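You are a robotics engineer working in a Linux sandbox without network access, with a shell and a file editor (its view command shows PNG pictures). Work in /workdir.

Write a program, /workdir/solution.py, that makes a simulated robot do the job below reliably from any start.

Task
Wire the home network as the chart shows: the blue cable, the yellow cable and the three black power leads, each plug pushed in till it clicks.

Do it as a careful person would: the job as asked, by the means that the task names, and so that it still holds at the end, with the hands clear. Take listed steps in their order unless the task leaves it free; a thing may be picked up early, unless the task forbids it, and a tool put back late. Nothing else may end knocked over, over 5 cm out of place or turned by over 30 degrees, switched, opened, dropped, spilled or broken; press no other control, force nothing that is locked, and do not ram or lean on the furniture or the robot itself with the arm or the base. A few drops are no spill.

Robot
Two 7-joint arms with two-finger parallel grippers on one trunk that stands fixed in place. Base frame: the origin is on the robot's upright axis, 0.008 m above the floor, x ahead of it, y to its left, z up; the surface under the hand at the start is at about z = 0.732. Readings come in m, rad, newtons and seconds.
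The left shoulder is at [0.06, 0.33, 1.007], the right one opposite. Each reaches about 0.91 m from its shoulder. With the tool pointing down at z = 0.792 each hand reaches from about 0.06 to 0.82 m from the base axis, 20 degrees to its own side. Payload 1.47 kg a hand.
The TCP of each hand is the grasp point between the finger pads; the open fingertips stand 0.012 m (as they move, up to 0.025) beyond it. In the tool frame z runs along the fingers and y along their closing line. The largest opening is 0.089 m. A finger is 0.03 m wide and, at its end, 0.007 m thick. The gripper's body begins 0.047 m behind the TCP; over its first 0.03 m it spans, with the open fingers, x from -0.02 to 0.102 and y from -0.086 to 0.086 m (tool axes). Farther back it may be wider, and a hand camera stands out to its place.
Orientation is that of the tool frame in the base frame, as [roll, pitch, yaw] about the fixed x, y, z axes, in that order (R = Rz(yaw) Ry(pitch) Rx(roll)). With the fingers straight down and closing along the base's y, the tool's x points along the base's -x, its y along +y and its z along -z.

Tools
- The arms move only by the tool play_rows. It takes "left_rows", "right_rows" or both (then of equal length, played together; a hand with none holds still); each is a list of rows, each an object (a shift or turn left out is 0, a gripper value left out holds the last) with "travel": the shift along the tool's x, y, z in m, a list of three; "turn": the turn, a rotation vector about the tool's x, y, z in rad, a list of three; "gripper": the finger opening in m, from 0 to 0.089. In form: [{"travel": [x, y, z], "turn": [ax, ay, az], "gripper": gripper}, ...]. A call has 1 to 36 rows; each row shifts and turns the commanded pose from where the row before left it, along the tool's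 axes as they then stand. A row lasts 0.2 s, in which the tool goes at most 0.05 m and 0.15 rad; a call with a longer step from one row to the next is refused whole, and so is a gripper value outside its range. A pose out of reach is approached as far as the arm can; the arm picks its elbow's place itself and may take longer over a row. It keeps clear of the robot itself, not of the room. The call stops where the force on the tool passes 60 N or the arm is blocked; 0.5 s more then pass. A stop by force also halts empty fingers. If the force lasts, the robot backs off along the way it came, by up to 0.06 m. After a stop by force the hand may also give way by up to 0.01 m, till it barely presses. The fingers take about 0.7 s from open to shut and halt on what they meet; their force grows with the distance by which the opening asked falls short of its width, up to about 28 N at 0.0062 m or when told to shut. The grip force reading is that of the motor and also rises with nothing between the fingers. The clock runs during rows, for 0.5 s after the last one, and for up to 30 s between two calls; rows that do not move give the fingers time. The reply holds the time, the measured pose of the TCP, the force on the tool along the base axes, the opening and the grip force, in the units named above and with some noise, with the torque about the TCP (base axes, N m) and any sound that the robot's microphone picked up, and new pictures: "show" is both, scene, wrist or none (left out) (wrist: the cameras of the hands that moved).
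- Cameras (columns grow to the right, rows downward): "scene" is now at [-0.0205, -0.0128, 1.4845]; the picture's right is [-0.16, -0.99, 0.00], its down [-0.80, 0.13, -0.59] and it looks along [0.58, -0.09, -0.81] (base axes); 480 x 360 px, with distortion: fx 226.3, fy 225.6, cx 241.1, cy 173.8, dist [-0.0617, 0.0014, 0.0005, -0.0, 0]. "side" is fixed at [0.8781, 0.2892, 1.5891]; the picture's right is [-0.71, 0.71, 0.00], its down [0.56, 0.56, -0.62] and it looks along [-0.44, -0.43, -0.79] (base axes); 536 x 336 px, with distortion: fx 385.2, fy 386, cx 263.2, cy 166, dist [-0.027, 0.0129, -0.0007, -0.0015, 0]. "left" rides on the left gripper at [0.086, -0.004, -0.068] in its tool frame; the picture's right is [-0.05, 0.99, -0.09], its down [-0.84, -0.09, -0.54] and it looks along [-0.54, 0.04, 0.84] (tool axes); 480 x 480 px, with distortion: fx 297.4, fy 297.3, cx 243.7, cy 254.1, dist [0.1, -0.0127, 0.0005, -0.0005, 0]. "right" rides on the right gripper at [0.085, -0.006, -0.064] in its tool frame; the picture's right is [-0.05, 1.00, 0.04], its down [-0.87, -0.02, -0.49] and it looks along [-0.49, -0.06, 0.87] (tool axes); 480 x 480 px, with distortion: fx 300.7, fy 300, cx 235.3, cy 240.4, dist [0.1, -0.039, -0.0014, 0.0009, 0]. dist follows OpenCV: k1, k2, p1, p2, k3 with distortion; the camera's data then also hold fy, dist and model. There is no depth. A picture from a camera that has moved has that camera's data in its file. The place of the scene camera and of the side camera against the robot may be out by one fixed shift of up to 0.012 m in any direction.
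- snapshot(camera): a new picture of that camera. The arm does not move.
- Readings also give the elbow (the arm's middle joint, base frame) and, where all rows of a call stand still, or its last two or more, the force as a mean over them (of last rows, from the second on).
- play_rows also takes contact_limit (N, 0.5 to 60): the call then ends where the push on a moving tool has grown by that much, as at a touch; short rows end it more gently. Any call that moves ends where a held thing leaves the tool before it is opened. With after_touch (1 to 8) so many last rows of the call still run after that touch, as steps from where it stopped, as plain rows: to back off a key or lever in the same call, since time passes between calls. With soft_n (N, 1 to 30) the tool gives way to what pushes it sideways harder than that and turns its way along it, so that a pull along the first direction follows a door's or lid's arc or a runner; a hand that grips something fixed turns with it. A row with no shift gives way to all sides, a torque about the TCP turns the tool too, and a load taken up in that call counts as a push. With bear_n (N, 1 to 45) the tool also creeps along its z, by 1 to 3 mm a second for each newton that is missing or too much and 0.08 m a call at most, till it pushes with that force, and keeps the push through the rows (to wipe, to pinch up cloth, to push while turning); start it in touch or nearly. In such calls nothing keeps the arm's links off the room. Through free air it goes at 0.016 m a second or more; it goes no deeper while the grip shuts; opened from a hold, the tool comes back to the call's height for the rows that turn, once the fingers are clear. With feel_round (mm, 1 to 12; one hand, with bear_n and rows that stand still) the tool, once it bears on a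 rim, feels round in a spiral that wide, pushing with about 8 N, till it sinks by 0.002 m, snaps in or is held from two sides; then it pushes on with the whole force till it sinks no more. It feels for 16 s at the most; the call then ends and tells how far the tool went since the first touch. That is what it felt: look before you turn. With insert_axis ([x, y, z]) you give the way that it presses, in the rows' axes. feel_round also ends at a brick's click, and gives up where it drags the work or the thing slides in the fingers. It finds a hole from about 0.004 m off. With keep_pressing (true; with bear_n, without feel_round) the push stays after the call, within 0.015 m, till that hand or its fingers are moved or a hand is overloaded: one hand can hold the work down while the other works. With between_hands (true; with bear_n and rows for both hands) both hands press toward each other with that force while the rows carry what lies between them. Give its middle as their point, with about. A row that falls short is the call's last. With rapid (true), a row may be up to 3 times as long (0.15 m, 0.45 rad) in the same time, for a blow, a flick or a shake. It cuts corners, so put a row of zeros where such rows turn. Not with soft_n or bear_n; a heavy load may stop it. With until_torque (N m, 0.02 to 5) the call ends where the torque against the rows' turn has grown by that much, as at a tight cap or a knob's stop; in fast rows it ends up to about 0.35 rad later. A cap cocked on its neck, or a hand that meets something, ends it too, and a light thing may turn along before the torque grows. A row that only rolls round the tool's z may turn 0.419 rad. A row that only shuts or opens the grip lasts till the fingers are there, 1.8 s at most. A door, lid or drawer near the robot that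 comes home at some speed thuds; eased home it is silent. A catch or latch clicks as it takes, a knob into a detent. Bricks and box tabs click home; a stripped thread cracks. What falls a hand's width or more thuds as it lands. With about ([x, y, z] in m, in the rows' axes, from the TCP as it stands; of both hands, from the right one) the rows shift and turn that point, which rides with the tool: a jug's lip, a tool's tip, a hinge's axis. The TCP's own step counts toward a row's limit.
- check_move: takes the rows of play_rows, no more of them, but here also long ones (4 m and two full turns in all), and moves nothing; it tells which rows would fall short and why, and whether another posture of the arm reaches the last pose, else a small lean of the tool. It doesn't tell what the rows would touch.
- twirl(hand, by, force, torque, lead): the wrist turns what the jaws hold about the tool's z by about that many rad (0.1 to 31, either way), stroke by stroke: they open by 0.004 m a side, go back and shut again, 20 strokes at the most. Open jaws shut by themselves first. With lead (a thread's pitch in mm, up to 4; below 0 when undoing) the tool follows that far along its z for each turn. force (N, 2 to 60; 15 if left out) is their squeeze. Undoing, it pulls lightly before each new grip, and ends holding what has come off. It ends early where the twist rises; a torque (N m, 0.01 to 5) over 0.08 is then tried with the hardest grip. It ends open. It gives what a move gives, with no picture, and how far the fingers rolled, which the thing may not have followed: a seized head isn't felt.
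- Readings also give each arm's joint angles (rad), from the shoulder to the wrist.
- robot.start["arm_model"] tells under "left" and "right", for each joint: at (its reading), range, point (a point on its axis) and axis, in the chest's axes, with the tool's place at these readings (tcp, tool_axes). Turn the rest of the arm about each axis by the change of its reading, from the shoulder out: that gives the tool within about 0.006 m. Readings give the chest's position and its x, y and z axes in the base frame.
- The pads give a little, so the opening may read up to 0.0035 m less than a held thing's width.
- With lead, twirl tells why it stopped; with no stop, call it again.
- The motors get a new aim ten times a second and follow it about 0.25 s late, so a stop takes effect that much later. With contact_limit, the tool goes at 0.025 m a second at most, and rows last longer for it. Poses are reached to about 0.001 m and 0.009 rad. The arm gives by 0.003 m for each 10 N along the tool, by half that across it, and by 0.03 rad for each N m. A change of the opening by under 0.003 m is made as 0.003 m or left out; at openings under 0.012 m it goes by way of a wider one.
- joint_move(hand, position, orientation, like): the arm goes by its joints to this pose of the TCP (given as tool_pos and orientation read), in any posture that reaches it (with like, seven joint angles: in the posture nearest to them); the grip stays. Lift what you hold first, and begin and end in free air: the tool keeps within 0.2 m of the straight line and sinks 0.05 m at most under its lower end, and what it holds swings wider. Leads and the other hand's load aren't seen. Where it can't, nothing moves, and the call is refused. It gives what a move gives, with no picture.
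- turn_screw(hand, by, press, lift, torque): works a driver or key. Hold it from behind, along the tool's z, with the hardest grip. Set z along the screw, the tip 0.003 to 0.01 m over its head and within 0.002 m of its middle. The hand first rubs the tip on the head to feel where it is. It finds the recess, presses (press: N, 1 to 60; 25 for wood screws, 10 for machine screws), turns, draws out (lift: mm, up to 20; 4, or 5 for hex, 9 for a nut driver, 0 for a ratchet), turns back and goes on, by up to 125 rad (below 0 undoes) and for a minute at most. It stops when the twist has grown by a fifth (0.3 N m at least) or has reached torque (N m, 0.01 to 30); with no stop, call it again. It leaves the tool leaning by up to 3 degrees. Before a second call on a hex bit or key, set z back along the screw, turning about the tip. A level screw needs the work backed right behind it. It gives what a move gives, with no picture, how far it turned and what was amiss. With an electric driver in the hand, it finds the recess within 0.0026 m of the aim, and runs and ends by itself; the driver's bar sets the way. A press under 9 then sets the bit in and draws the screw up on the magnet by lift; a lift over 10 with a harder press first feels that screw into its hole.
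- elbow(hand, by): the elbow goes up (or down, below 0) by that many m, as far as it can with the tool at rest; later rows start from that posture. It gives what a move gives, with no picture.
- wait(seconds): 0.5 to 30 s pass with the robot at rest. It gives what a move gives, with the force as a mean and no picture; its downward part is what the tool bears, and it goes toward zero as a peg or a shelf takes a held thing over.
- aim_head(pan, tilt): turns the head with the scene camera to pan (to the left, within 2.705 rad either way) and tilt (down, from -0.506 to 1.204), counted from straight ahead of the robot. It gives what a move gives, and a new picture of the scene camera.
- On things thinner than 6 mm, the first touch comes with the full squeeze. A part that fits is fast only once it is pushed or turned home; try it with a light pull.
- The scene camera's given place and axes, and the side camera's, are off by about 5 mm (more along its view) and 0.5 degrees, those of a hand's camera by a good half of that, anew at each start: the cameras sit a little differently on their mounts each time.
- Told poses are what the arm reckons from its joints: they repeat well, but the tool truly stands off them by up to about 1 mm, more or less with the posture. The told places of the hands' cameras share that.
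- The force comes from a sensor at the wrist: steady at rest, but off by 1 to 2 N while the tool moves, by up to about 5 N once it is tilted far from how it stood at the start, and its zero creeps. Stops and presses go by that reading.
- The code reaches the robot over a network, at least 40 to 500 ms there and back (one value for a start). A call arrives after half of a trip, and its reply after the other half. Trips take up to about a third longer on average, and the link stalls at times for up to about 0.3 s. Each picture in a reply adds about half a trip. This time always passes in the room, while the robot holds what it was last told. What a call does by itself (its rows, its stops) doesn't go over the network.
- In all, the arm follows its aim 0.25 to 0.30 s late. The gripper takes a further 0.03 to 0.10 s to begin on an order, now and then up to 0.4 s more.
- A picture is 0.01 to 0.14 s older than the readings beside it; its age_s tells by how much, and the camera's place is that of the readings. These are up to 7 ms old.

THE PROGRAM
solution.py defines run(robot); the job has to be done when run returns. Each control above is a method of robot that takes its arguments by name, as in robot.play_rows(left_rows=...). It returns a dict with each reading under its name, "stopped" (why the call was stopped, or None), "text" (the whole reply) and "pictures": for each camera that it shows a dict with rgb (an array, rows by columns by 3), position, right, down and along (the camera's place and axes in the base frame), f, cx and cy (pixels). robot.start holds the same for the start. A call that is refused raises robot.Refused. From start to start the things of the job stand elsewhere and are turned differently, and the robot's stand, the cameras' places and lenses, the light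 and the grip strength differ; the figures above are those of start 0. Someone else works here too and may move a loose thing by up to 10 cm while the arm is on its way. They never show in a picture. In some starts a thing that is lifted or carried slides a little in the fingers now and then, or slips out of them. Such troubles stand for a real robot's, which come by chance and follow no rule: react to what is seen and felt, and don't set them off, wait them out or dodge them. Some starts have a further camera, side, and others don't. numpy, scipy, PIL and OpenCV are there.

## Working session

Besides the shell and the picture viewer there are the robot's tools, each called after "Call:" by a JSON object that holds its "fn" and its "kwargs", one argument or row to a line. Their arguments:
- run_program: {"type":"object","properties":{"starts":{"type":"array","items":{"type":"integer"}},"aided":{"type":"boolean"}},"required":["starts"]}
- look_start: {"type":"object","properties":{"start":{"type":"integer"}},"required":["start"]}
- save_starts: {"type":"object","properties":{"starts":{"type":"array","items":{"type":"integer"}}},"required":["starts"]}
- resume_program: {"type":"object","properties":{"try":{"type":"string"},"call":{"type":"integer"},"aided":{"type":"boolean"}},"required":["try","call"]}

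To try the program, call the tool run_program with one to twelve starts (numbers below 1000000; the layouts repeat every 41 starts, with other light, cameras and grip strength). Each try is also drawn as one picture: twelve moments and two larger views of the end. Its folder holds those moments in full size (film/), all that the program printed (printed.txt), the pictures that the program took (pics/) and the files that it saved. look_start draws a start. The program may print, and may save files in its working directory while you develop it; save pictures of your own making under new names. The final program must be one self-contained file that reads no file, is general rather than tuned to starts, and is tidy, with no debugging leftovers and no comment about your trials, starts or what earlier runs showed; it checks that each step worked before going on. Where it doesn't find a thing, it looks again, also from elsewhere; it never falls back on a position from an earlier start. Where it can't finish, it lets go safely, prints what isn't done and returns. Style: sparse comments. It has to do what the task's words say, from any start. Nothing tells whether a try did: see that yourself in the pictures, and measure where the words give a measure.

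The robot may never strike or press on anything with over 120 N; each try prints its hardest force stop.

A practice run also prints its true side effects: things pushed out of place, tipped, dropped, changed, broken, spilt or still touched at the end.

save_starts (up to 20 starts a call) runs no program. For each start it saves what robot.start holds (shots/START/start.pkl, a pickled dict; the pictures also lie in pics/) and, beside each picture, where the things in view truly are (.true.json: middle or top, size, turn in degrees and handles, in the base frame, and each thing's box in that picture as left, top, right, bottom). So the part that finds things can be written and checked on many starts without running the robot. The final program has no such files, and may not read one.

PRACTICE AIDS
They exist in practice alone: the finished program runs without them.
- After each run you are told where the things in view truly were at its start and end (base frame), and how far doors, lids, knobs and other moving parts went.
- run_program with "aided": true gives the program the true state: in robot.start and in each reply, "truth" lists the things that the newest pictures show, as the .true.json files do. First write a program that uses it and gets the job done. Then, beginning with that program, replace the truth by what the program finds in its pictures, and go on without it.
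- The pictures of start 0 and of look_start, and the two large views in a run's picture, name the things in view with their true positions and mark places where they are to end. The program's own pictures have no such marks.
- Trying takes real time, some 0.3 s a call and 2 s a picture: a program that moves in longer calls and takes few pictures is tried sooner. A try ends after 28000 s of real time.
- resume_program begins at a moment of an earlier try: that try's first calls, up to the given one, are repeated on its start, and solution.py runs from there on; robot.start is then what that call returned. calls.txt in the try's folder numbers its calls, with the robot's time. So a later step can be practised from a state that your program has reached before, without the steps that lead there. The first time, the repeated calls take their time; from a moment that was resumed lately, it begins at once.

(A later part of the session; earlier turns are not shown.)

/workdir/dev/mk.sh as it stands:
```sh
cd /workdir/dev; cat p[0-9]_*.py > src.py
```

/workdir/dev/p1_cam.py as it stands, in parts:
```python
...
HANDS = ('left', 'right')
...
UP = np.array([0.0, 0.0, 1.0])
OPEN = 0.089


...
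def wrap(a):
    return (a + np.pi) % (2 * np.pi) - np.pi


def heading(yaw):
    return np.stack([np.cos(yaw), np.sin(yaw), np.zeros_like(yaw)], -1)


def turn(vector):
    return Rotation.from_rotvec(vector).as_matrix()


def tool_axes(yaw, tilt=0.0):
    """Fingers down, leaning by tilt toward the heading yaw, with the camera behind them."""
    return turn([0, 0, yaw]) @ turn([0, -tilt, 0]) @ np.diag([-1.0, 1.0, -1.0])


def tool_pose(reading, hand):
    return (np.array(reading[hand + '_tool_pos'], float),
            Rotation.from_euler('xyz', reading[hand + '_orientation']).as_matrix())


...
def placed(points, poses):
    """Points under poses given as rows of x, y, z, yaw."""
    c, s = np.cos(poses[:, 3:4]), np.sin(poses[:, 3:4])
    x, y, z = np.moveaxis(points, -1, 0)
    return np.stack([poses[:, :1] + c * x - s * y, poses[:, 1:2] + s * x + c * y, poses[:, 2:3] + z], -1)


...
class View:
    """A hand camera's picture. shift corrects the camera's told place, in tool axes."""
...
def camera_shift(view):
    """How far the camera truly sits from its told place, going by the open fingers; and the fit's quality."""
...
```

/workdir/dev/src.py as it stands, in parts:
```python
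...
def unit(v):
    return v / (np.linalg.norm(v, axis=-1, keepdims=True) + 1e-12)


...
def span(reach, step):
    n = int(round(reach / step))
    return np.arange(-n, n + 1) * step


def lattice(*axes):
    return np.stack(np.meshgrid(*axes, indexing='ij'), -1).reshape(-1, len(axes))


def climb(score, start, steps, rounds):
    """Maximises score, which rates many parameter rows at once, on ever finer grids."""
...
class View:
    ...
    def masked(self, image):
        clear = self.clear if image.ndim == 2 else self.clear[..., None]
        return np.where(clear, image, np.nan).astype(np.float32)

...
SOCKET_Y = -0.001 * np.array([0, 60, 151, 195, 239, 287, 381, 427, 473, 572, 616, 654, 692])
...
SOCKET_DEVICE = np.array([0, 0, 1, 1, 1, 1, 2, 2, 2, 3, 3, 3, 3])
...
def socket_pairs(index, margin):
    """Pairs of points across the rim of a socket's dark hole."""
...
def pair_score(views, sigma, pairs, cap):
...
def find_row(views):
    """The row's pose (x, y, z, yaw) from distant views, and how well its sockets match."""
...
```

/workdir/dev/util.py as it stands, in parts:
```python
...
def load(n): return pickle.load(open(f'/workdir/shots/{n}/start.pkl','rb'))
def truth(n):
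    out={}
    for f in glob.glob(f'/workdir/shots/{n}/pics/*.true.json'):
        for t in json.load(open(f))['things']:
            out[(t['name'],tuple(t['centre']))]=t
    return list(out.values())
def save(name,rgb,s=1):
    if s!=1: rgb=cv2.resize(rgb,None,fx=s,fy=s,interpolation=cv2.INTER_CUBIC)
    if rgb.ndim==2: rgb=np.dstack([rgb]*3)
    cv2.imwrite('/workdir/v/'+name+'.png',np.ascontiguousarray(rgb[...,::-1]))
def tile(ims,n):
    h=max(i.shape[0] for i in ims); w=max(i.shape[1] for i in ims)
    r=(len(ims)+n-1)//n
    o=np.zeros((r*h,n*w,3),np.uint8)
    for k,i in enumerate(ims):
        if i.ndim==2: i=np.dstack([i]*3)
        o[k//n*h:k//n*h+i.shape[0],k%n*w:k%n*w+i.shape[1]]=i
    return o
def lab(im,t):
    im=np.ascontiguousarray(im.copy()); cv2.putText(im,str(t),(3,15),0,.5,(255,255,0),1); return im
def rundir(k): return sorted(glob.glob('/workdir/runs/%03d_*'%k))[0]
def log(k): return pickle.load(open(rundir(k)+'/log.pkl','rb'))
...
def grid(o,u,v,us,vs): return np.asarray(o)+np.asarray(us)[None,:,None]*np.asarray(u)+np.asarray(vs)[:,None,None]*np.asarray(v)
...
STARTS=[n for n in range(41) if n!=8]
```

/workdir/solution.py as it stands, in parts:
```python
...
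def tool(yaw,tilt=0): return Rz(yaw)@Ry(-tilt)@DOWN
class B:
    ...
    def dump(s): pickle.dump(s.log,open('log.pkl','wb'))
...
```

```bash
cd /workdir/dev; python3 - <<'E'
from util import *
from src import *
np.set_printoptions(precision=3,suppress=True,linewidth=200)
for n in (1,42,83,0,41,82):
    print(n,[t['centre'] for t in truth(n) if 'plug' in t['name']][:4])
O=pickle.load(open('rows.pkl','rb'));A=[];L=[]
for n in STARTS:
    p=O[n][1];T=[t for t in truth(n) if 'plug' in t['name']]
    c=np.array([t['centre'] for t in T])-p[:3];A.append(np.c_[-c@heading(p[3]),-c@heading(p[3]+np.pi/2)]);L.append(np.linalg.norm(c[::2]-c[1::2],axis=1))
A=np.array(A);L=np.array(L)
print('d',A[...,0].min(0),np.median(A[...,0],0),A[...,0].max(0),sep='\n');print('s',A[...,1].min(0),np.median(A[...,1],0),A[...,1].max(0),sep='\n');print(np.sort(L,0)[[0,5,20,-4,-3,-2,-1]])
print([(STARTS[i],j,round(A[i,j,0],3)) for i,j in zip(*np.where(A[...,0]<.05))])
E
python3 - <<'E'
import re
s=open('p1_cam.py').read()
s=s.replace('''def tool_axes(yaw, tilt=0.0):
    """Fingers down, leaning by tilt toward the heading yaw, with the camera behind them."""
    return turn([0, 0, yaw]) @ turn([0, -tilt, 0]) @ np.diag([-1.0, 1.0, -1.0])
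''','''def tool_axes(yaw, tilt=0.0, lean=0.0):
    """Fingers down, pointing by tilt toward the heading yaw and by lean to its left; the camera is behind them."""
    return Rotation.from_euler('ZXY', [yaw, lean, -tilt]).as_matrix() @ FINGERS_DOWN


def stance(point, yaw, tilt=0.0, lean=0.0, of=(0, 0, 0)):
    """The hand's x, y, z, yaw, tilt, lean that put the tool frame's point `of` at `point`."""
    return np.r_[point - tool_axes(yaw, tilt, lean) @ np.array(of, float), yaw, tilt, lean]
''').replace('''def turn(vector):
    return Rotation.from_rotvec(vector).as_matrix()


''','').replace("OPEN = 0.089\n","FINGERS_DOWN = np.diag([-1.0, 1.0, -1.0])\nOPEN = 0.089\n")
open('p1_cam.py','w').write(s)
E
cat > p5_arms.py <<'E'


# ---------------------------------------------------------------- arms

class Arms:
    """Moves the hands through stances and keeps the latest readings."""

    def __init__(self, robot):
        self.robot = robot
        self.reading = dict(robot.start)
        self.yaw = dict.fromkeys(HANDS, 0.0)
        self.shift = {hand: np.zeros(3) for hand in HANDS}

    def call(self, name, **arguments):
        reply = getattr(self.robot, name)(**arguments)
        kept = {k: v for k, v in self.reading.items() if k.startswith(('left_', 'right_'))}
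        self.reading = {**kept, **reply}
        return self.reading

    def stance(self, hand):
        point, axes = tool_pose(self.reading, hand)
        yaw, lean, pitch = Rotation.from_matrix(axes @ FINGERS_DOWN).as_euler('ZXY')
        return np.r_[point, self.yaw[hand] + wrap(yaw - self.yaw[hand]), -pitch, lean]

    def opening(self, hand):
        return self.reading[hand + '_grip_width']

    def view(self, hand):
        if hand not in (self.reading.get('pictures') or {}):
            self.call('snapshot', camera=hand)
        return View(self.reading, hand, self.shift[hand])

    def rows(self, hand, way, step=0.045, swing=0.135):
        rows, last = [], self.stance(hand)
        for goal in way:
            change = goal - last
            count = max(np.linalg.norm(change[:3]) / step, (np.hypot(*change[3:5]) + abs(change[5])) / swing, 1)
            count *= 1 + abs(np.sin(max(abs(goal[5]), abs(last[5])))) / 2 * (count > 1)
            for here in np.linspace(last, goal, int(np.ceil(count)) + 1)[1:]:
                axes = tool_axes(*last[3:])
                rows.append({'travel': ((here - last)[:3] @ axes).tolist(),
                             'turn': Rotation.from_matrix(axes.T @ tool_axes(*here[3:])).as_rotvec().tolist()})
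                last = here
        return rows

    def move(self, ways, step=0.045, grip=None, look=False, **options):
        """Plays each hand's way, all at once. Returns why it was stopped, or None."""
        rows = {hand: self.rows(hand, way, step) for hand, way in ways.items()}
        count = max(1, max(map(len, rows.values()))) + look
        for hand in rows:
            rows[hand] += [{} for _ in range(count - len(rows[hand]))]
            if grip and hand in grip:
                row, opening = grip[hand]
                rows[hand][min(row, count - 1)]['gripper'] = opening
        for first in range(0, count, 36):
            show = {'show': 'wrist'} if look and first + 36 >= count else {}
            self.call('play_rows', **{h + '_rows': r[first:first + 36] for h, r in rows.items()}, **show, **options)
            if self.reading['stopped']:
                break
        for hand, way in ways.items():
            if way:
                self.yaw[hand] = (self.yaw[hand] + way[-1][3]) / 2
                self.yaw[hand] = self.stance(hand)[3]
        return self.reading['stopped']
E
cat > wrap.py <<'E'


import pickle as _pk, time as _tm, traceback as _tb
_run = run
class _Proxy:
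    def __init__(s, robot):
        s._r = robot; s.start = robot.start; s.Refused = robot.Refused; s.t0 = _tm.time(); s.n = 0
        s.f = open('log.pks', 'wb'); s._put('start', {}, robot.start)
    def _put(s, name, k, r):
        r = dict(r)
        r['pictures'] = {c: {**p, 'rgb': cv2.imencode('.png', p['rgb'])[1]} for c, p in (r.get('pictures') or {}).items()}
        tag = '/'.join(f.name for f in _tb.extract_stack()[-8:-2] if f.name not in ('call', 'move', 'run', '<module>', 'view'))
        _pk.dump((tag, name, r, k), s.f); s.f.flush()
    def __getattr__(s, name):
        def f(**k):
            r = getattr(s._r, name)(**k); s.n += 1; s._put(name, k, r); s.t = r.get('t', getattr(s, '__dict__').get('t', 0))
            if r.get('heard'): dbg('HEARD', r['heard'])
            return r
        return f
def dbg(*a):
    with np.printoptions(precision=4, suppress=True, linewidth=200):
        print('[c%d t%.0f r%.0f]' % (_P.n, _P.__dict__.get('t', 0), _tm.time() - _P.t0), *a, flush=True, file=_D)
def run(robot):
    global _P, _D
    _D = open('dbg.txt', 'w'); _P = _Proxy(robot)
    _run(_P)
    print('real time %.0f' % (_tm.time() - _P.t0))
E
cat >> util.py <<'E'
def log2(k):
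    d=rundir(k) if isinstance(k,int) else k
    f=open(d+'/log.pks','rb');out=[]
    while 1:
        try: e=pickle.load(f)
        except Exception: return out
        for p in e[2]['pictures'].values(): p['rgb']=cv2.imdecode(p['rgb'],1)
        out.append(e)
E
sh mk.sh; cat > x1.py <<'E'
def run(robot):
    A=Arms(robot); eye={}
    for h in HANDS:
        v=View(robot.start,h); A.shift[h]=v.tool.T@camera_shift(v)[0]; eye[h]=v.tool.T@(v.eye-v.tcp)+A.shift[h]
    T=[t for t in robot.start['truth'] if 'plug' in t['name']]
    tz=np.median([t['foot_top_z'][0] for t in T])
    row,s=find_row([A.view(h) for h in HANDS]); row[0]-=(tz+.045-row[2])*.7; row[2]=tz+.045
    at=lambda d,s,z: placed(np.array([[-d,-s,z-.045]]),row[None])[0,0]
    def cam(h,d,s,z,tilt,yaw=0): return stance(at(d,s,z),row[3]+yaw,tilt,of=eye[h])
    def go(l,r,**k):
        w={h:x for h,x in zip(HANDS,(l,r)) if x is not None}
        st=A.move(w,look=True,**k); dbg(st,[A.stance(h)-w[h][-1] for h in w if w[h]],[A.reading[h+'_elbow'][2] for h in HANDS])
    go([cam('left',.33,.10,.36,.05)],[cam('right',.33,.59,.36,.05)])
    go([cam('left',.17,.03,.125,.35,.1)],[cam('right',.17,.43,.125,.35)])
    go([cam('left',.17,.22,.125,.35)],[cam('right',.17,.61,.125,.35,-.1)])
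    go([cam('left',.2,.25,.25,.35),cam('left',.2,.34,.27,1.1)],[cam('right',.33,.72,.36,.05)])
    for i in (0,2,4,6,8):
        w=[]
        for h,t in zip(HANDS,T[i:i+2]):
            yaw=wrap(np.radians(t['yaw']+90))
            w.append([stance(np.array(t['centre'])-.04*heading(yaw)+UP*.155,yaw,0,of=eye[h])])
        go(*w)
    go([cam('left',.33,.10,.36,.05)],[cam('right',.33,.59,.36,.05)])
E
cat src.py x1.py wrap.py > ../solution.py
```

```text
1 [[0.536, 0.142, 0.811], [0.293, -0.398, 0.74], [0.288, 0.225, 0.74], [0.298, -0.21, 0.74]]
42 [[0.551, 0.124, 0.81], [0.238, -0.359, 0.74], [0.285, 0.225, 0.74], [0.304, -0.208, 0.74]]
83 [[0.545, 0.107, 0.813], [0.246, -0.366, 0.74], [0.286, 0.223, 0.74], [0.296, -0.211, 0.74]]
0 [[0.347, 0.12, 0.739], [0.325, -0.452, 0.739], [0.408, 0.192, 0.739], [0.443, -0.245, 0.739]]
41 [[0.345, 0.122, 0.739], [0.325, -0.452, 0.739], [0.408, 0.194, 0.739], [0.436, -0.242, 0.739]]
82 [[0.347, 0.12, 0.739], [0.325, -0.452, 0.739], [0.407, 0.192, 0.739], [0.439, -0.244, 0.739]]
d
[-0.035  0.148  0.028  0.028  0.024  0.016 -0.006  0.007 -0.002  0.002]
[0.258 0.239 0.216 0.208 0.153 0.163 0.123 0.114 0.072 0.078]
[0.313 0.31  0.289 0.282 0.29  0.278 0.209 0.198 0.21  0.169]
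s
[-0.063  0.522 -0.062  0.368 -0.031  0.477 -0.082  0.46  -0.019  0.482]
[0.037 0.627 0.018 0.446 0.113 0.653 0.033 0.548 0.058 0.593]
[0.176 0.762 0.185 0.603 0.234 0.727 0.173 0.718 0.222 0.714]
[[0.493 0.374 0.478 0.462 0.466]
 [0.572 0.414 0.503 0.488 0.501]
 [0.594 0.435 0.537 0.533 0.528]
 [0.606 0.445 0.562 0.562 0.562]
 [0.606 0.446 0.563 0.562 0.562]
 [0.606 0.446 0.563 0.563 0.563]
 [0.607 0.447 0.563 0.563 0.563]]
[(1, np.int64(0), np.float64(-0.035)), (1, np.int64(4), np.float64(0.048)), (1, np.int64(9), np.float64(0.048)), (3, np.int64(8), np.float64(0.019)), (3, np.int64(9), np.float64(0.019)), (5, np.int64(5), np.float64(0.016)), (5, np.int64(6), np.float64(0.023)), (5, np.int64(9), np.float64(0.05)), (6, np.int64(6), np.float64(0.031)), (6, np.int64(9), np.float64(0.043)), (7, np.int64(6), np.float64(0.045)), (7, np.int64(8), np.float64(0.027)), (9, np.int64(6), np.float64(0.023)), (9, np.int64(9), np.float64(0.009)), (10, np.int64(6), np.float64(0.041)), (10, np.int64(8), np.float64(-0.002)), (11, np.int64(6), np.float64(0.016)), (12, np.int64(7), np.float64(0.01)), (12, np.int64(9), np.float64(0.015)), (13, np.int64(6), np.float64(0.014)), (13, np.int64(7), np.float64(0.028)), (14, np.int64(6), np.float64(0.028)), (14, np.int64(7), np.float64(0.011)), (14, np.int64(8), np.float64(0.022)), (15, np.int64(6), np.float64(0.013)), (16, np.int64(7), np.float64(0.017)), (18, np.int64(6), np.float64(0.011)), (19, np.int64(4), np.float64(0.047)), (19, np.int64(7), np.float64(0.05)), (20, np.int64(6), np.float64(0.03)), (20, np.int64(8), np.float64(0.027)), (20, np.int64(9), np.float64(0.038)), (21, np.int64(5), np.float64(0.028)), (22, np.int64(6), np.float64(0.024)), (22, np.int64(9), np.float64(0.045)), (23, np.int64(9), np.float64(0.04)), (24, np.int64(4), np.float64(0.024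)), (25, np.int64(8), np.float64(0.03)), (25, np.int64(9), np.float64(0.002)), (26, np.int64(8), np.float64(0.015)), (26, np.int64(9), np.float64(0.022)), (27, np.int64(5), np.float64(0.025)), (27, np.int64(6), np.float64(0.032)), (28, np.int64(8), np.float64(0.04)), (28, np.int64(9), np.float64(0.048)), (29, np.int64(6), np.float64(-0.006)), (29, np.int64(9), np.float64(0.02)), (30, np.int64(7), np.float64(0.014)), (30, np.int64(8), np.float64(0.03)), (31, np.int64(7), np.float64(0.013)), (31, np.int64(8), np.float64(0.032)), (32, np.int64(8), np.float64(0.023)), (32, np.int64(9), np.float64(0.018)), (33, np.int64(7), np.float64(0.038)), (36, np.int64(7), np.float64(0.019)), (37, np.int64(2), np.float64(0.028)), (37, np.int64(8), np.float64(0.001)), (38, np.int64(3), np.float64(0.028)), (38, np.int64(9), np.float64(0.04)), (39, np.int64(6), np.float64(0.044)), (39, np.int64(7), np.float64(0.007)), (40, np.int64(8), np.float64(0.046)), (40, np.int64(9), np.float64(0.038))]
```

Call:
{"fn": "run_program", "kwargs": {
  "starts": [19,26,4,25],
  "aided": true
}}

```text
start 19: the program ran to its end; ended at 31 s after 10 calls; force stops 0; side effects: none; picture: runs/006_start19/film.png
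truly, at the start (base frame, m): blue network cable middle [0.232, -0.201, 0.735]; blue network plug middle [0.262, 0.101, 0.739], turned -1.0 degrees; blue network plug middle [0.229, -0.499, 0.739], turned -162.0 degrees; yellow network cable middle [0.385, 0.05, 0.736]; yellow network plug middle [0.372, 0.268, 0.739], turned -8.0 degrees; yellow network plug middle [0.357, -0.169, 0.739], turned 162.0 degrees; black power lead middle [0.406, -0.2, 0.736]; black power plug middle [0.475, 0.052, 0.738], turned -28.0 degrees; black power plug middle [0.367, -0.462, 0.738], turned -171.0 degrees; black power lead middle [0.452, 0.003, 0.734]; black power plug middle [0.432, 0.284, 0.738], turned 4.0 degrees; black power plug middle [0.47, -0.278, 0.738], turned -176.0 degrees; black power lead middle [0.379, -0.135, 0.735]; black power plug middle [0.313, 0.124, 0.738], turned 40.0 degrees; black power plug middle [0.44, -0.389, 0.738], turned -136.0 degrees; wiring chart middle [0.763, -0.127, 0.857], turned -87.0 degrees
truly, at the end (base frame, m): blue network cable middle [0.232, -0.201, 0.735]; blue network plug middle [0.262, 0.101, 0.739], turned -1.0 degrees; blue network plug middle [0.229, -0.499, 0.739], turned -162.0 degrees; yellow network cable middle [0.385, 0.05, 0.736]; yellow network plug middle [0.372, 0.268, 0.739], turned -8.0 degrees; yellow network plug middle [0.357, -0.169, 0.739], turned 162.0 degrees; black power lead middle [0.406, -0.2, 0.736]; black power plug middle [0.475, 0.052, 0.738], turned -28.0 degrees; black power plug middle [0.367, -0.462, 0.738], turned -171.0 degrees; black power lead middle [0.452, 0.003, 0.734]; black power plug middle [0.432, 0.284, 0.738], turned 4.0 degrees; black power plug middle [0.47, -0.278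, 0.738], turned -176.0 degrees; black power lead middle [0.379, -0.135, 0.735]; black power plug middle [0.313, 0.124, 0.738], turned 40.0 degrees; black power plug middle [0.44, -0.389, 0.738], turned -136.0 degrees
real time 31

start 26: the program ran to its end; ended at 28 s after 10 calls; force stops 0; side effects: none; picture: runs/006_start26/film.png
truly, at the start (base frame, m): blue network cable middle [0.431, -0.127, 0.734]; blue network plug middle [0.38, 0.168, 0.737], turned 8.0 degrees; blue network plug middle [0.48, -0.418, 0.737], turned -154.0 degrees; yellow network cable middle [0.43, 0.074, 0.733]; yellow network plug middle [0.454, 0.295, 0.737], turned -19.0 degrees; yellow network plug middle [0.41, -0.149, 0.737], turned 173.0 degrees; black power lead middle [0.474, 0.065, 0.735]; black power plug middle [0.498, 0.33, 0.736], turned 21.0 degrees; black power plug middle [0.485, -0.173, 0.737], turned 153.0 degrees; black power lead middle [0.541, -0.035, 0.733]; black power plug middle [0.562, 0.231, 0.736], turned -38.0 degrees; black power plug middle [0.463, -0.293, 0.736], turned 152.0 degrees; black power lead middle [0.642, -0.14, 0.733]; black power plug middle [0.677, 0.139, 0.736], turned -5.0 degrees; black power plug middle [0.63, -0.421, 0.736], turned 175.0 degrees
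truly, at the end (base frame, m): blue network cable middle [0.431, -0.127, 0.734]; blue network plug middle [0.38, 0.168, 0.737], turned 8.0 degrees; blue network plug middle [0.48, -0.418, 0.737], turned -154.0 degrees; yellow network cable middle [0.43, 0.074, 0.733]; yellow network plug middle [0.454, 0.295, 0.737], turned -19.0 degrees; yellow network plug middle [0.41, -0.149, 0.737], turned 173.0 degrees; black power lead middle [0.474, 0.065, 0.735]; black power plug middle [0.498, 0.33, 0.736], turned 21.0 degrees; black power plug middle [0.485, -0.173, 0.737], turned 153.0 degrees; black power lead middle [0.541, -0.035, 0.733]; black power plug middle [0.562, 0.231, 0.736], turned -38.0 degrees; black power plug middle [0.463, -0.293, 0.736], turned 152.0 degrees; black power lead middle [0.642, -0.14, 0.733]; black power plug middle [0.677, 0.139, 0.736], turned -5.0 degrees; black power plug middle [0.63, -0.421, 0.736], turned 175.0 degrees
real time 29

start 4: the program ran to its end; ended at 25 s after 10 calls; force stops 0; side effects: none; picture: runs/006_start4/film.png
truly, at the start (base frame, m): blue network cable middle [0.296, -0.176, 0.752]; blue network plug middle [0.279, 0.126, 0.754], turned 4.0 degrees; blue network plug middle [0.293, -0.479, 0.754], turned 174.0 degrees; yellow network cable middle [0.269, -0.041, 0.752]; yellow network plug middle [0.342, 0.162, 0.754], turned -35.0 degrees; yellow network plug middle [0.288, -0.254, 0.754], turned -162.0 degrees; black power lead middle [0.271, -0.073, 0.749]; black power plug middle [0.248, 0.183, 0.753], turned -21.0 degrees; black power plug middle [0.314, -0.343, 0.753], turned -176.0 degrees; black power lead middle [0.351, -0.092, 0.749]; black power plug middle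 [0.411, 0.158, 0.753], turned -44.0 degrees; black power plug middle [0.336, -0.354, 0.753], turned 151.0 degrees; black power lead middle [0.398, -0.189, 0.749]; black power plug middle [0.479, 0.039, 0.753], turned -73.0 degrees; black power plug middle [0.405, -0.459, 0.753], turned -154.0 degrees; wiring chart middle [0.757, -0.244, 0.879], turned -94.0 degrees
truly, at the end (base frame, m): blue network cable middle [0.296, -0.176, 0.752]; blue network plug middle [0.279, 0.126, 0.754], turned 4.0 degrees; blue network plug middle [0.293, -0.479, 0.754], turned 174.0 degrees; yellow network cable middle [0.269, -0.041, 0.752]; yellow network plug middle [0.342, 0.162, 0.754], turned -35.0 degrees; yellow network plug middle [0.288, -0.254, 0.754], turned -162.0 degrees; black power lead middle [0.271, -0.073, 0.749]; black power plug middle [0.248, 0.183, 0.753], turned -21.0 degrees; black power plug middle [0.314, -0.343, 0.753], turned -176.0 degrees; black power lead middle [0.351, -0.092, 0.749]; black power plug middle [0.411, 0.158, 0.753], turned -44.0 degrees; black power plug middle [0.336, -0.354, 0.753], turned 151.0 degrees; black power lead middle [0.398, -0.189, 0.749]; black power plug middle [0.479, 0.039, 0.753], turned -73.0 degrees; black power plug middle [0.405, -0.459, 0.753], turned -154.0 degrees
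real time 29

start 25: the program ran to its end; ended at 30 s after 10 calls; force stops 0; side effects: none; picture: runs/006_start25/film.png
truly, at the start (base frame, m): blue network cable middle [0.412, 0.01, 0.738]; blue network plug middle [0.378, 0.248, 0.739], turned -50.0 degrees; blue network plug middle [0.364, -0.245, 0.738], turned 139.0 degrees; yellow network cable middle [0.334, 0.049, 0.735]; yellow network plug middle [0.292, 0.252, 0.738], turned 34.0 degrees; yellow network plug middle [0.29, -0.162, 0.738], turned 177.0 degrees; black power lead middle [0.467, 0.038, 0.734]; black power plug middle [0.42, 0.282, 0.738], turned 64.0 degrees; black power plug middle [0.48, -0.209, 0.738], turned 179.0 degrees; black power lead middle [0.441, -0.093, 0.735]; black power plug middle [0.42, 0.146, 0.738], turned 57.0 degrees; black power plug middle [0.418, -0.34, 0.738], turned 131.0 degrees; black power lead middle [0.497, -0.041, 0.734]; black power plug middle [0.513, 0.235, 0.738], turned -17.0 degrees; black power plug middle [0.56, -0.309, 0.738], turned -167.0 degrees
truly, at the end (base frame, m): blue network cable middle [0.412, 0.01, 0.738]; blue network plug middle [0.378, 0.248, 0.739], turned -50.0 degrees; blue network plug middle [0.364, -0.245, 0.738], turned 139.0 degrees; yellow network cable middle [0.334, 0.049, 0.735]; yellow network plug middle [0.292, 0.252, 0.738], turned 34.0 degrees; yellow network plug middle [0.29, -0.162, 0.738], turned 177.0 degrees; black power lead middle [0.467, 0.038, 0.734]; black power plug middle [0.42, 0.282, 0.738], turned 64.0 degrees; black power plug middle [0.48, -0.209, 0.738], turned 179.0 degrees; black power lead middle [0.441, -0.093, 0.735]; black power plug middle [0.42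, 0.146, 0.738], turned 57.0 degrees; black power plug middle [0.418, -0.34, 0.738], turned 131.0 degrees; black power lead middle [0.497, -0.041, 0.734]; black power plug middle [0.513, 0.235, 0.738], turned -17.0 degrees; black power plug middle [0.56, -0.309, 0.738], turned -167.0 degrees
real time 31
```

```bash
cd /workdir; ls -l --time-style=full-iso runs; for d in runs/*start26 runs/*start4; do cut -c1-260 $d/dbg.txt; done
```

```text
total 24
drwxr-xr-x 4 agent agent 4096 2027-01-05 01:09:45.170543118 +0000 004_start0
drwxr-xr-x 4 agent agent 4096 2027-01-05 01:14:44.482554058 +0000 005_start0
drwxr-xr-x 4 agent agent 4096 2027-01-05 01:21:49.806569603 +0000 006_start19
drwxr-xr-x 4 agent agent 4096 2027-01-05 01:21:48.930569571 +0000 006_start25
drwxr-xr-x 4 agent agent 4096 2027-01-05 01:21:45.986569463 +0000 006_start26
drwxr-xr-x 4 agent agent 4096 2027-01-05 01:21:45.718569454 +0000 006_start4
[c1 t3 r4] None [array([ 0.0003,  0.    ,  0.0003,  0.0025, -0.001 ,  0.0016]), array([-0.0006, -0.0003,  0.0001,  0.0034,  0.004 ,  0.0004])] [1.2932, 1.2388]
[c2 t6 r7] None [array([-0.0002, -0.0007, -0.0001, -0.0003, -0.003 , -0.0053]), array([ 0.0002, -0.0008, -0.0011, -0.0028, -0.006 , -0.0034])] [1.2572, 1.229]
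[c3 t8 r10] None [array([ 0.    ,  0.    , -0.0005, -0.0037,  0.001 ,  0.0053]), array([-0.0003,  0.0007, -0.0004, -0.001 ,  0.001 ,  0.0015])] [1.2381, 1.2579]
[c4 t12 r13] None [array([ 0.    ,  0.0006, -0.0009,  0.0016, -0.002 ,  0.0016]), array([-0.0004, -0.0009,  0.    , -0.0036,  0.001 ,  0.0004])] [1.291, 1.242]
[c5 t16 r17] None [array([ 0.0003, -0.0006, -0.0016,  0.0022, -0.002 , -0.0046]), array([-0.    ,  0.0006,  0.0004,  0.0074, -0.002 ,  0.0036])] [1.303, 1.2691]
[c6 t18 r19] None [array([ 0.0002, -0.0001, -0.0001, -0.0016, -0.004 ,  0.0036]), array([ 0.001 ,  0.0001, -0.0017, -0.0036,  0.003 , -0.0036])] [1.2959, 1.287]
[c7 t20 r21] None [array([-0.0001, -0.0002,  0.0005, -0.0017, -0.    , -0.0036]), array([ 0.0007,  0.0005,  0.0007,  0.0004, -0.002 ,  0.0056])] [1.294, 1.277]
[c8 t23 r24] None [array([ 0.0001,  0.0001, -0.0005, -0.002 , -0.    ,  0.0036]), array([-0.0005, -0.0004, -0.0005,  0.0019,  0.002 , -0.0016])] [1.2471, 1.2909]
[c9 t25 r26] None [array([ 0.0008,  0.0005,  0.0008,  0.0021,  0.    , -0.0016]), array([ 0.    , -0.0008, -0.0007, -0.0015, -0.    , -0.0016])] [1.18, 1.2032]
[c10 t28 r29] None [array([-0.0008,  0.0003, -0.0001,  0.0013,  0.001 , -0.0016]), array([-0.0003, -0.0005,  0.0007, -0.0033,  0.001 ,  0.0056])] [1.3022, 1.275]
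[c1 t3 r6] None [array([ 0.0003, -0.0001, -0.0003, -0.0032, -0.001 , -0.0016]), array([ 0.0003,  0.0004, -0.0001,  0.0009,  0.003 ,  0.0006])] [1.2849, 1.1919]
[c2 t6 r9] None [array([-0.0008,  0.0016,  0.0006,  0.004 , -0.003 ,  0.0053]), array([-0.0008, -0.0001, -0.0004, -0.0009, -0.006 ,  0.0006])] [1.3011, 1.214]
[c3 t8 r12] None [array([ 0.0002, -0.0013,  0.0005, -0.0027,  0.005 , -0.0043]), array([-0.0002, -0.0008,  0.0003,  0.0031,  0.006 ,  0.0006])] [1.2739, 1.2562]
[c4 t11 r15] None [array([ 0.0005, -0.0002, -0.0003, -0.0017, -0.006 ,  0.0007]), array([-0.    ,  0.0012, -0.0003, -0.0041, -0.004 , -0.0004])] [1.291, 1.2351]
[c5 t15 r18] None [array([ 0.0016,  0.0006,  0.0001, -0.004 ,  0.002 , -0.0106]), array([ 0.0005, -0.0004,  0.0007,  0.0019, -0.    ,  0.0016])] [1.285, 0.8981]
[c6 t16 r20] None [array([-0.0788, -0.0221,  0.0001,  0.5676,  0.003 , -0.0086]), array([-0.0146, -0.2107,  0.0015, -0.381 , -0.    ,  0.0016])] [1.2902, 0.8959]
[c7 t18 r21] None [array([ 0.0174, -0.0331, -0.0001,  0.2143, -0.005 ,  0.0006]), array([-0.0278, -0.1103,  0.003 , -0.1186, -0.009 ,  0.0036])] [1.2832, 0.8971]
[c8 t19 r23] None [array([-0.1297,  0.0026,  0.0005,  0.4917, -0.    , -0.0036]), array([-0.0224, -0.1024,  0.0031,  0.4573, -0.009 ,  0.0036])] [1.295, 0.897]
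[c9 t22 r26] None [array([-0.0009, -0.0004, -0.0003,  0.0039, -0.004 ,  0.0076]), array([ 0.    ,  0.0006, -0.0002, -0.0016, -0.003 ,  0.0016])] [1.2589, 0.9869]
[c10 t25 r29] None [array([-0.0003,  0.0019, -0.001 , -0.0035,  0.006 , -0.0066]), array([-0.0002, -0.0009, -0.0003,  0.0028,  0.004 , -0.0016])] [1.2849, 1.079]
```

```bash
cd /workdir/dev; python3 - <<'E'
from util import *
for n in (4,19,25):
  L=log2(f'../runs/006_start{n}')
  for i,e in enumerate(L):
    r=e[2];x={k:v for k,v in r.items() if not k.startswith(('left','right','chest','head')) and k not in('text','pictures','t','truth','stopped','arm_model')}
    if x or n==4: print(n,i,r['right_joint angles'],r['right_elbow'],x)
L=log2('../runs/006_start19')
P=[lab(p['rgb'][::-1,::-1],'%d%s'%(i,c[0])) for i,e in enumerate(L) for c,p in sorted(e[2]['pictures'].items()) if i]
save('a',tile(P[:7]+P[10:15],4))
E
```

```text
4 0 [-1.175, -0.504, 0.733, 2.019, 0.33, 1.515, 2.615] [0.0511, -0.2171, 1.2821] {}
4 1 [-0.979, -1.061, 0.389, 2.515, 0.374, 1.611, 2.428] [-0.053, -0.1259, 1.1919] {}
4 2 [-1.08, -0.808, 1.461, 2.62, 1.26, 0.67, 2.594] [0.008, -0.122, 1.214] {}
4 3 [-1.506, -0.597, 1.358, 2.656, 1.26, 0.592, 2.115] [0.1009, -0.172, 1.2562] {}
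4 4 [-1.522, -0.85, 0.51, 2.395, 0.417, 1.513, 1.998] [0.076, -0.1392, 1.2351] {}
4 5 [-2.325, -2.019, 1.171, 2.63, 1.459, 2.152, 3.061] [0.2816, -0.164, 0.8981] {}
4 6 [-2.248, -2.03, 1.166, 2.665, 1.438, 2.161, 3.063] [0.2681, -0.1479, 0.8959] {}
4 7 [-2.224, -2.026, 1.161, 2.672, 1.428, 2.168, 3.06] [0.264, -0.143, 0.8971] {}
4 8 [-2.222, -2.026, 1.161, 2.676, 1.426, 2.168, 3.06] [0.2629, -0.143, 0.897] {}
4 9 [-2.206, -1.688, 1.288, 2.306, 1.468, 1.862, 2.892] [0.2741, -0.1239, 0.9869] {}
4 10 [-1.792, -1.475, 0.572, 2.436, 0.716, 2.046, 1.82] [0.1509, -0.056, 1.079] {}
```

View /workdir/v/a.png

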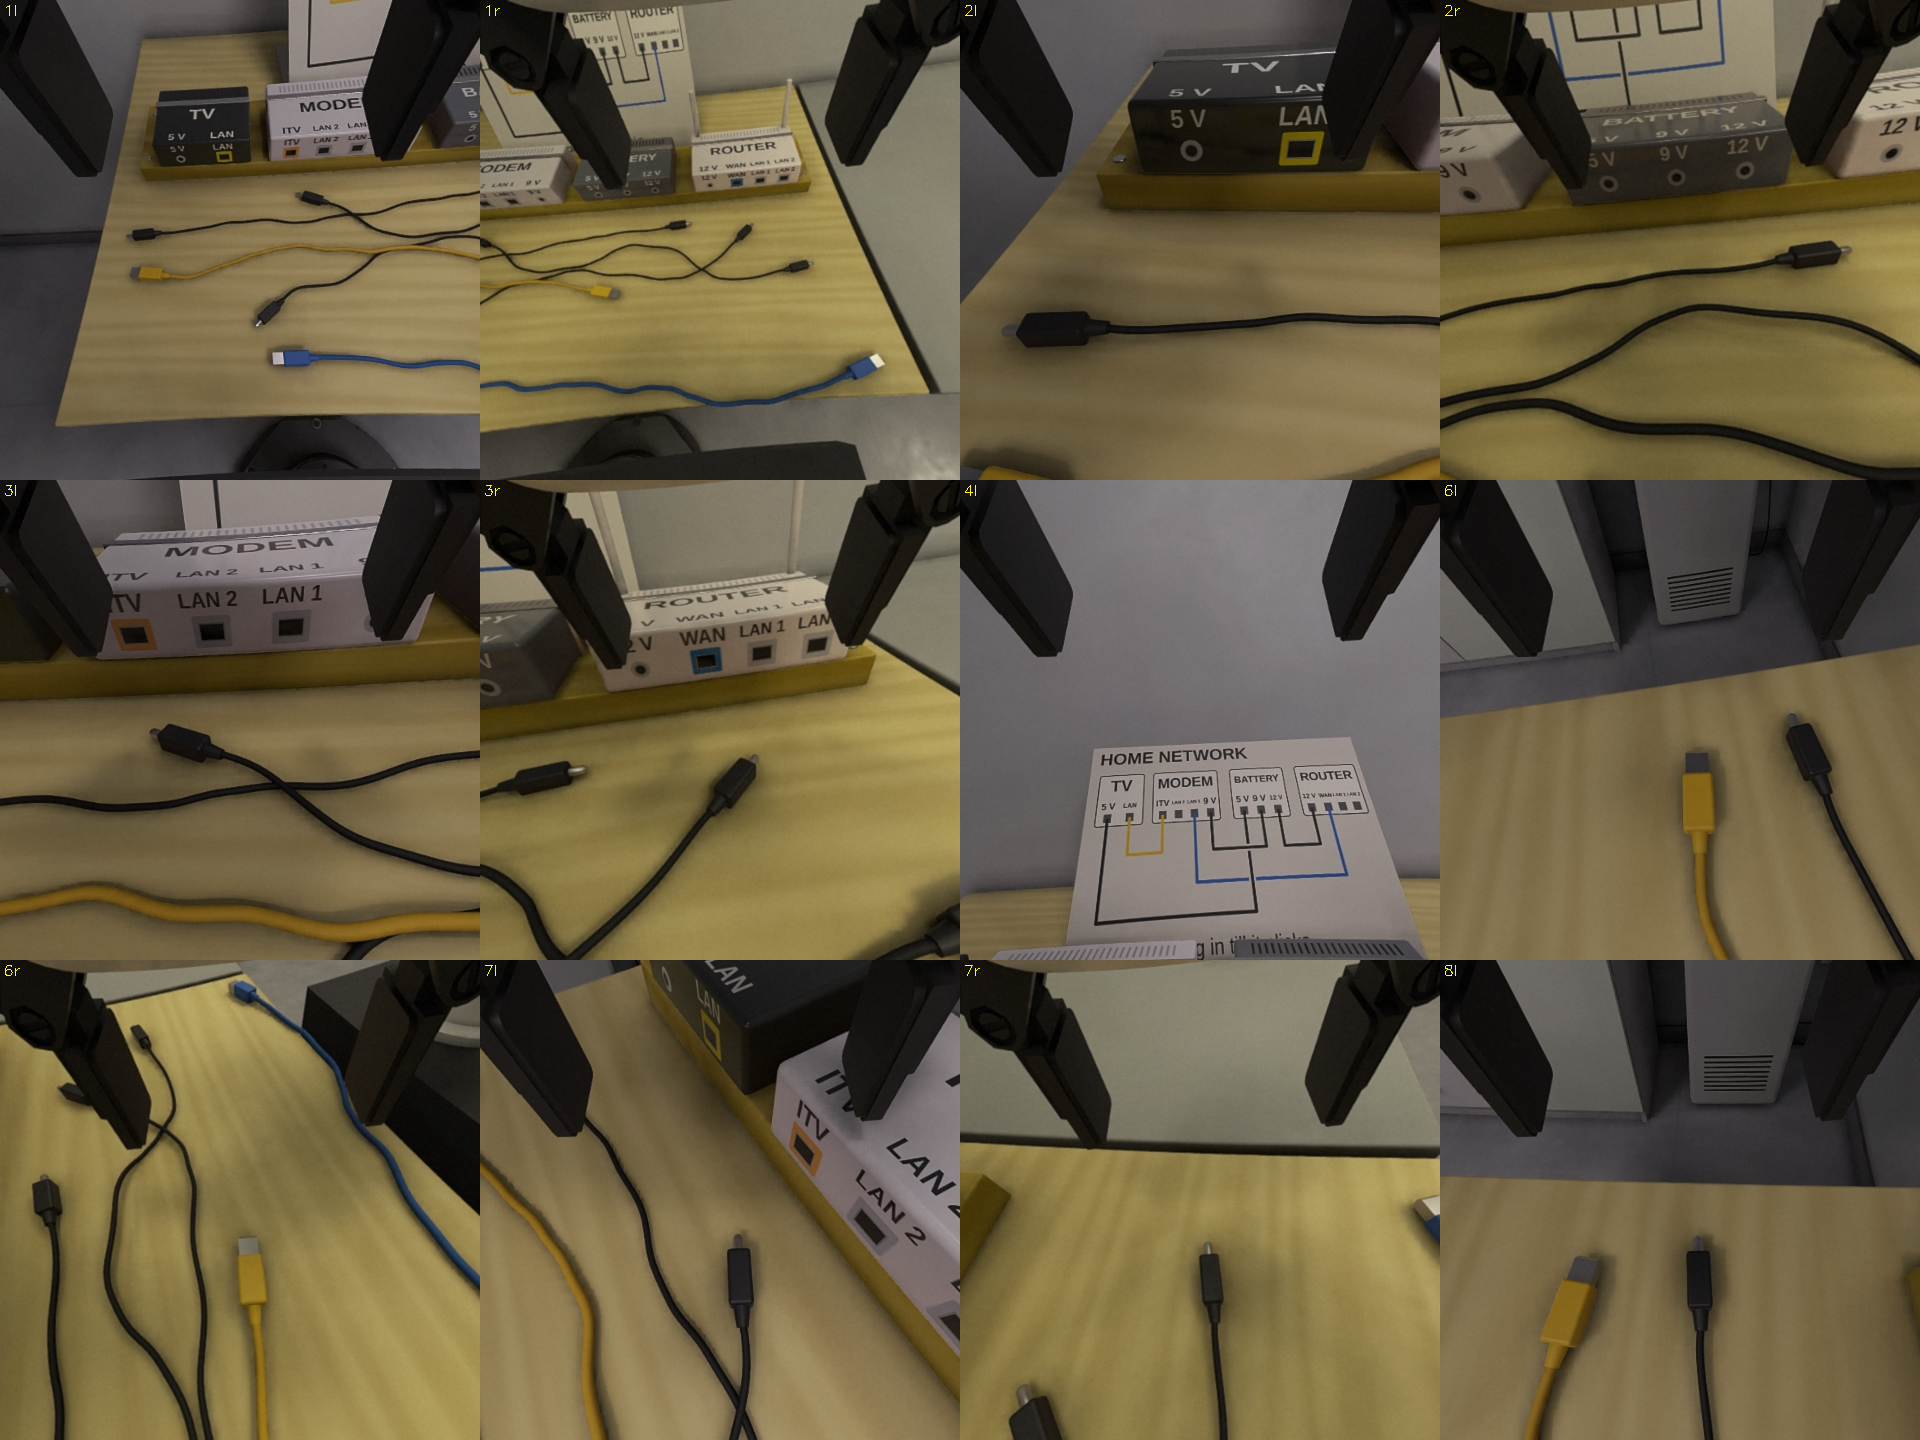

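```bash
cd /workdir/dev; cat > t_dev.py <<'E'
from util import *
from src import *
np.set_printoptions(precision=1,suppress=True,linewidth=220)
ims=[]
for n in (19,26,4,25):
    L=log2(f'../runs/006_start{n}')
    if n==4: print([k for k in L[6][2] if 'short' in k or 'row' in k],[l for l in L[6][2]['text'].split('\n') if 'short' in l])
    sh={}
    for h in HANDS:
        S=[]
        for e in L[:10]:
            v=View(e[2],h);s,q=camera_shift(v);S.append(np.r_[v.tool.T@s*1000,q])
        S=np.array(S);sh[h]=np.median(S[:,:3],0)/1000;print(h,sh[h]*1000,S.std(0)[:3]*10,S[:,3]*10)
    tz=np.median([t['foot_top_z'][0] for t in truth(n) if 'plug' in t['name']])
    V=[View(e[2],h,sh[h]) for e in L[1:4] for h in HANDS]
    row,s=find_row(V[:2]);print(n,'row',row*1000,s,tz)
    row[0]-=(tz+.045-row[2]);row[2]=tz+.045
    X=[]
    for i in range(13):
        obs=[]
        for v in V:
            d=SOCKET_DEVICE[i];I=np.where(SOCKET_DEVICE==d)[0]
            c=placed(np.array([[0,SOCKET_Y[i],0]]),row[None])[0,0];dist=np.linalg.norm(c-v.eye)
            if dist>.55 or abs((c-v.eye)[1])>.5*dist or not np.isfinite(v.at(v.masked(v.grey),c+[[0,.008,0],[0,-.008,0]])).all(): continue
            f=pair_score([v],.8,np.concatenate([socket_pairs(j,.0018) for j in I]),.5)
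            near=row+lattice([0],span(.02,.001),span(.008,.001),[0]);q=near[f(near).argmax()]
            f=pair_score([v],.6,socket_pairs(i,dist*.004),2)
            near=q+lattice([0],span(.003,.0005),span(.003,.0005),[0]);q,s=climb(f,near[f(near).argmax()],[0,.0003,.0003,0],3)
            obs.append((v.eye,unit(placed(np.array([[0,SOCKET_Y[i],0]]),q[None])[0,0]-v.eye),1/dist))
        if len(obs)<2: X.append([np.nan]*3);continue
        M=[(np.eye(3)-np.outer(d,d))*w*w for o,d,w in obs];X.append(np.linalg.solve(sum(M),sum(m@o[0] for m,o in zip(M,obs))))
    X=np.array(X);ok=np.isfinite(X[:,0]);k=np.polyfit(X[ok,1],X[ok,0],1);yaw=-np.arctan(k[0])
    Y=(X-X[0])@heading(yaw+np.pi/2)
    print('ds',-np.diff(Y)*1000);print('dx',(X[:,0]-np.polyval(k,X[:,1]))*1000);print('z',(X[:,2]-tz)*1000)
    row=np.r_[np.polyval(k,X[0,1]),X[0,1],tz+.045,yaw]
    for v in (V[2],V[0],View(L[9][2],'left',sh['left'])):
        G=grid([-.008,0,0],[0,-1,0],[0,0,1],np.arange(-.07,.13,.00033),np.arange(.03,-.06,-.00033))
        im=np.nan_to_num(v.at(v.rgb,placed(G.reshape(-1,3),row[None]).reshape(G.shape))*1.5).clip(0,255).astype(np.uint8)
        im[[91,136,227],::3]=(255,0,0);ims.append(im)
save('a',tile(ims,3))
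E
python3 t_dev.py
```

```text
left [ 0.8 -1.3 -3.5] [26.5 19.4 37.1] [8.8 9.3 6.2 8.2 9.4 4.5 7.7 7.7 7.  3.2]
right [0.2 1.3 0.2] [10.4  6.1 11.6] [ 9.8 10.   9.5  9.   9.6 10.   5.2  9.4  9.1  8.5]
19 row [527.8 230.3 777.5 -16.2] 0.7154194987737216 0.732
ds [60.7 91.1 43.8 43.6  nan  nan  nan  nan 94.8 46.5 40.  39.1]
dx [ 2.   1.6 -1.4 -1.9 -2.   nan  nan  nan -1.1  2.1  1.4  0.5 -1.4]
z [42.9 42.9 44.8 44.8 44.5  nan  nan  nan 44.3 42.7 42.3 43.3 44.1]
left [3.7 4.2 0.2] [12.8  7.  12.8] [ 9.1  9.1  7.   7.8 10.   9.9 10.   7.4  6.2  2.4]
right [ 3.2 -2.8  2. ] [1.4 1.8 1.9] [9.  9.3 9.3 7.3 8.2 9.  9.4 9.4 9.  9.4]
26 row [696.6 290.1 775.5 -72.5] 0.7903613142478161 0.73
ds [59.9  nan  nan 43.2  nan  nan  nan 48.8 94.4 46.2 40.4  nan]
dx [-0.9  3.8  nan -2.7 -2.4  nan  nan  2.1  0.8 -1.   0.8 -0.5  nan]
z [45.8 43.2  nan 45.9 46.   nan  nan 42.7 43.2 44.3 43.  43.4  nan]
[] ['right hand out of reach, approached as far as the arm can: row 1 (row 1: joint 2, 7 at its end (1 is at the shoulder); short by 0.02 m and 0.035 rad)']
left [ 0.2 -1.6  2.2] [30.5 20.3 30. ] [ 9.6  8.8  7.1  7.7 10.   2.7  5.6  6.3  7.7  5.4]
right [-1.4 -1.8  6.9] [1.3 2.3 1.3] [ 8.3  9.5  9.6  8.3  8.5 10.   9.4  9.1  9.1  8.8]
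4 row [539.3 186.3 788.  -36.3] 0.6948824616578909 0.747
ds [59.4  nan  nan 44.   nan  nan 47.9 48.6 95.2 45.1 40.1  nan]
dx [-1.1 -0.4  nan -0.2  0.4  nan  1.1  2.3  2.2 -3.5 -0.8  0.   nan]
z [44.7 44.4  nan 44.5 44.1  nan 43.5 42.9 42.8 45.6 44.2 44.   nan]
left [-4.5  0.9 -4.7] [1.8 1.6 2.3] [8.7 9.4 7.3 7.6 9.4 7.1 5.2 8.2 8.2 5.6]
right [-2.4 -1.2  0.2] [15.  11.4 19.4] [8.7 9.1 9.  8.4 9.3 3.4 4.3 9.  7.7 8.5]
25 row [553.5 285.  773.   30. ] 0.6302072787896181 0.732
ds [60.1  nan  nan 44.   nan  nan  nan  nan 95.8 44.8 39.7 40.5]
dx [-1.3  0.6  nan  0.5  1.   nan  nan  nan  1.2 -2.9 -1.4  0.3  2. ]
z [43.1 42.7  nan 42.9 42.9  nan  nan  nan 42.  44.2 42.9 42.5 41.6]
```

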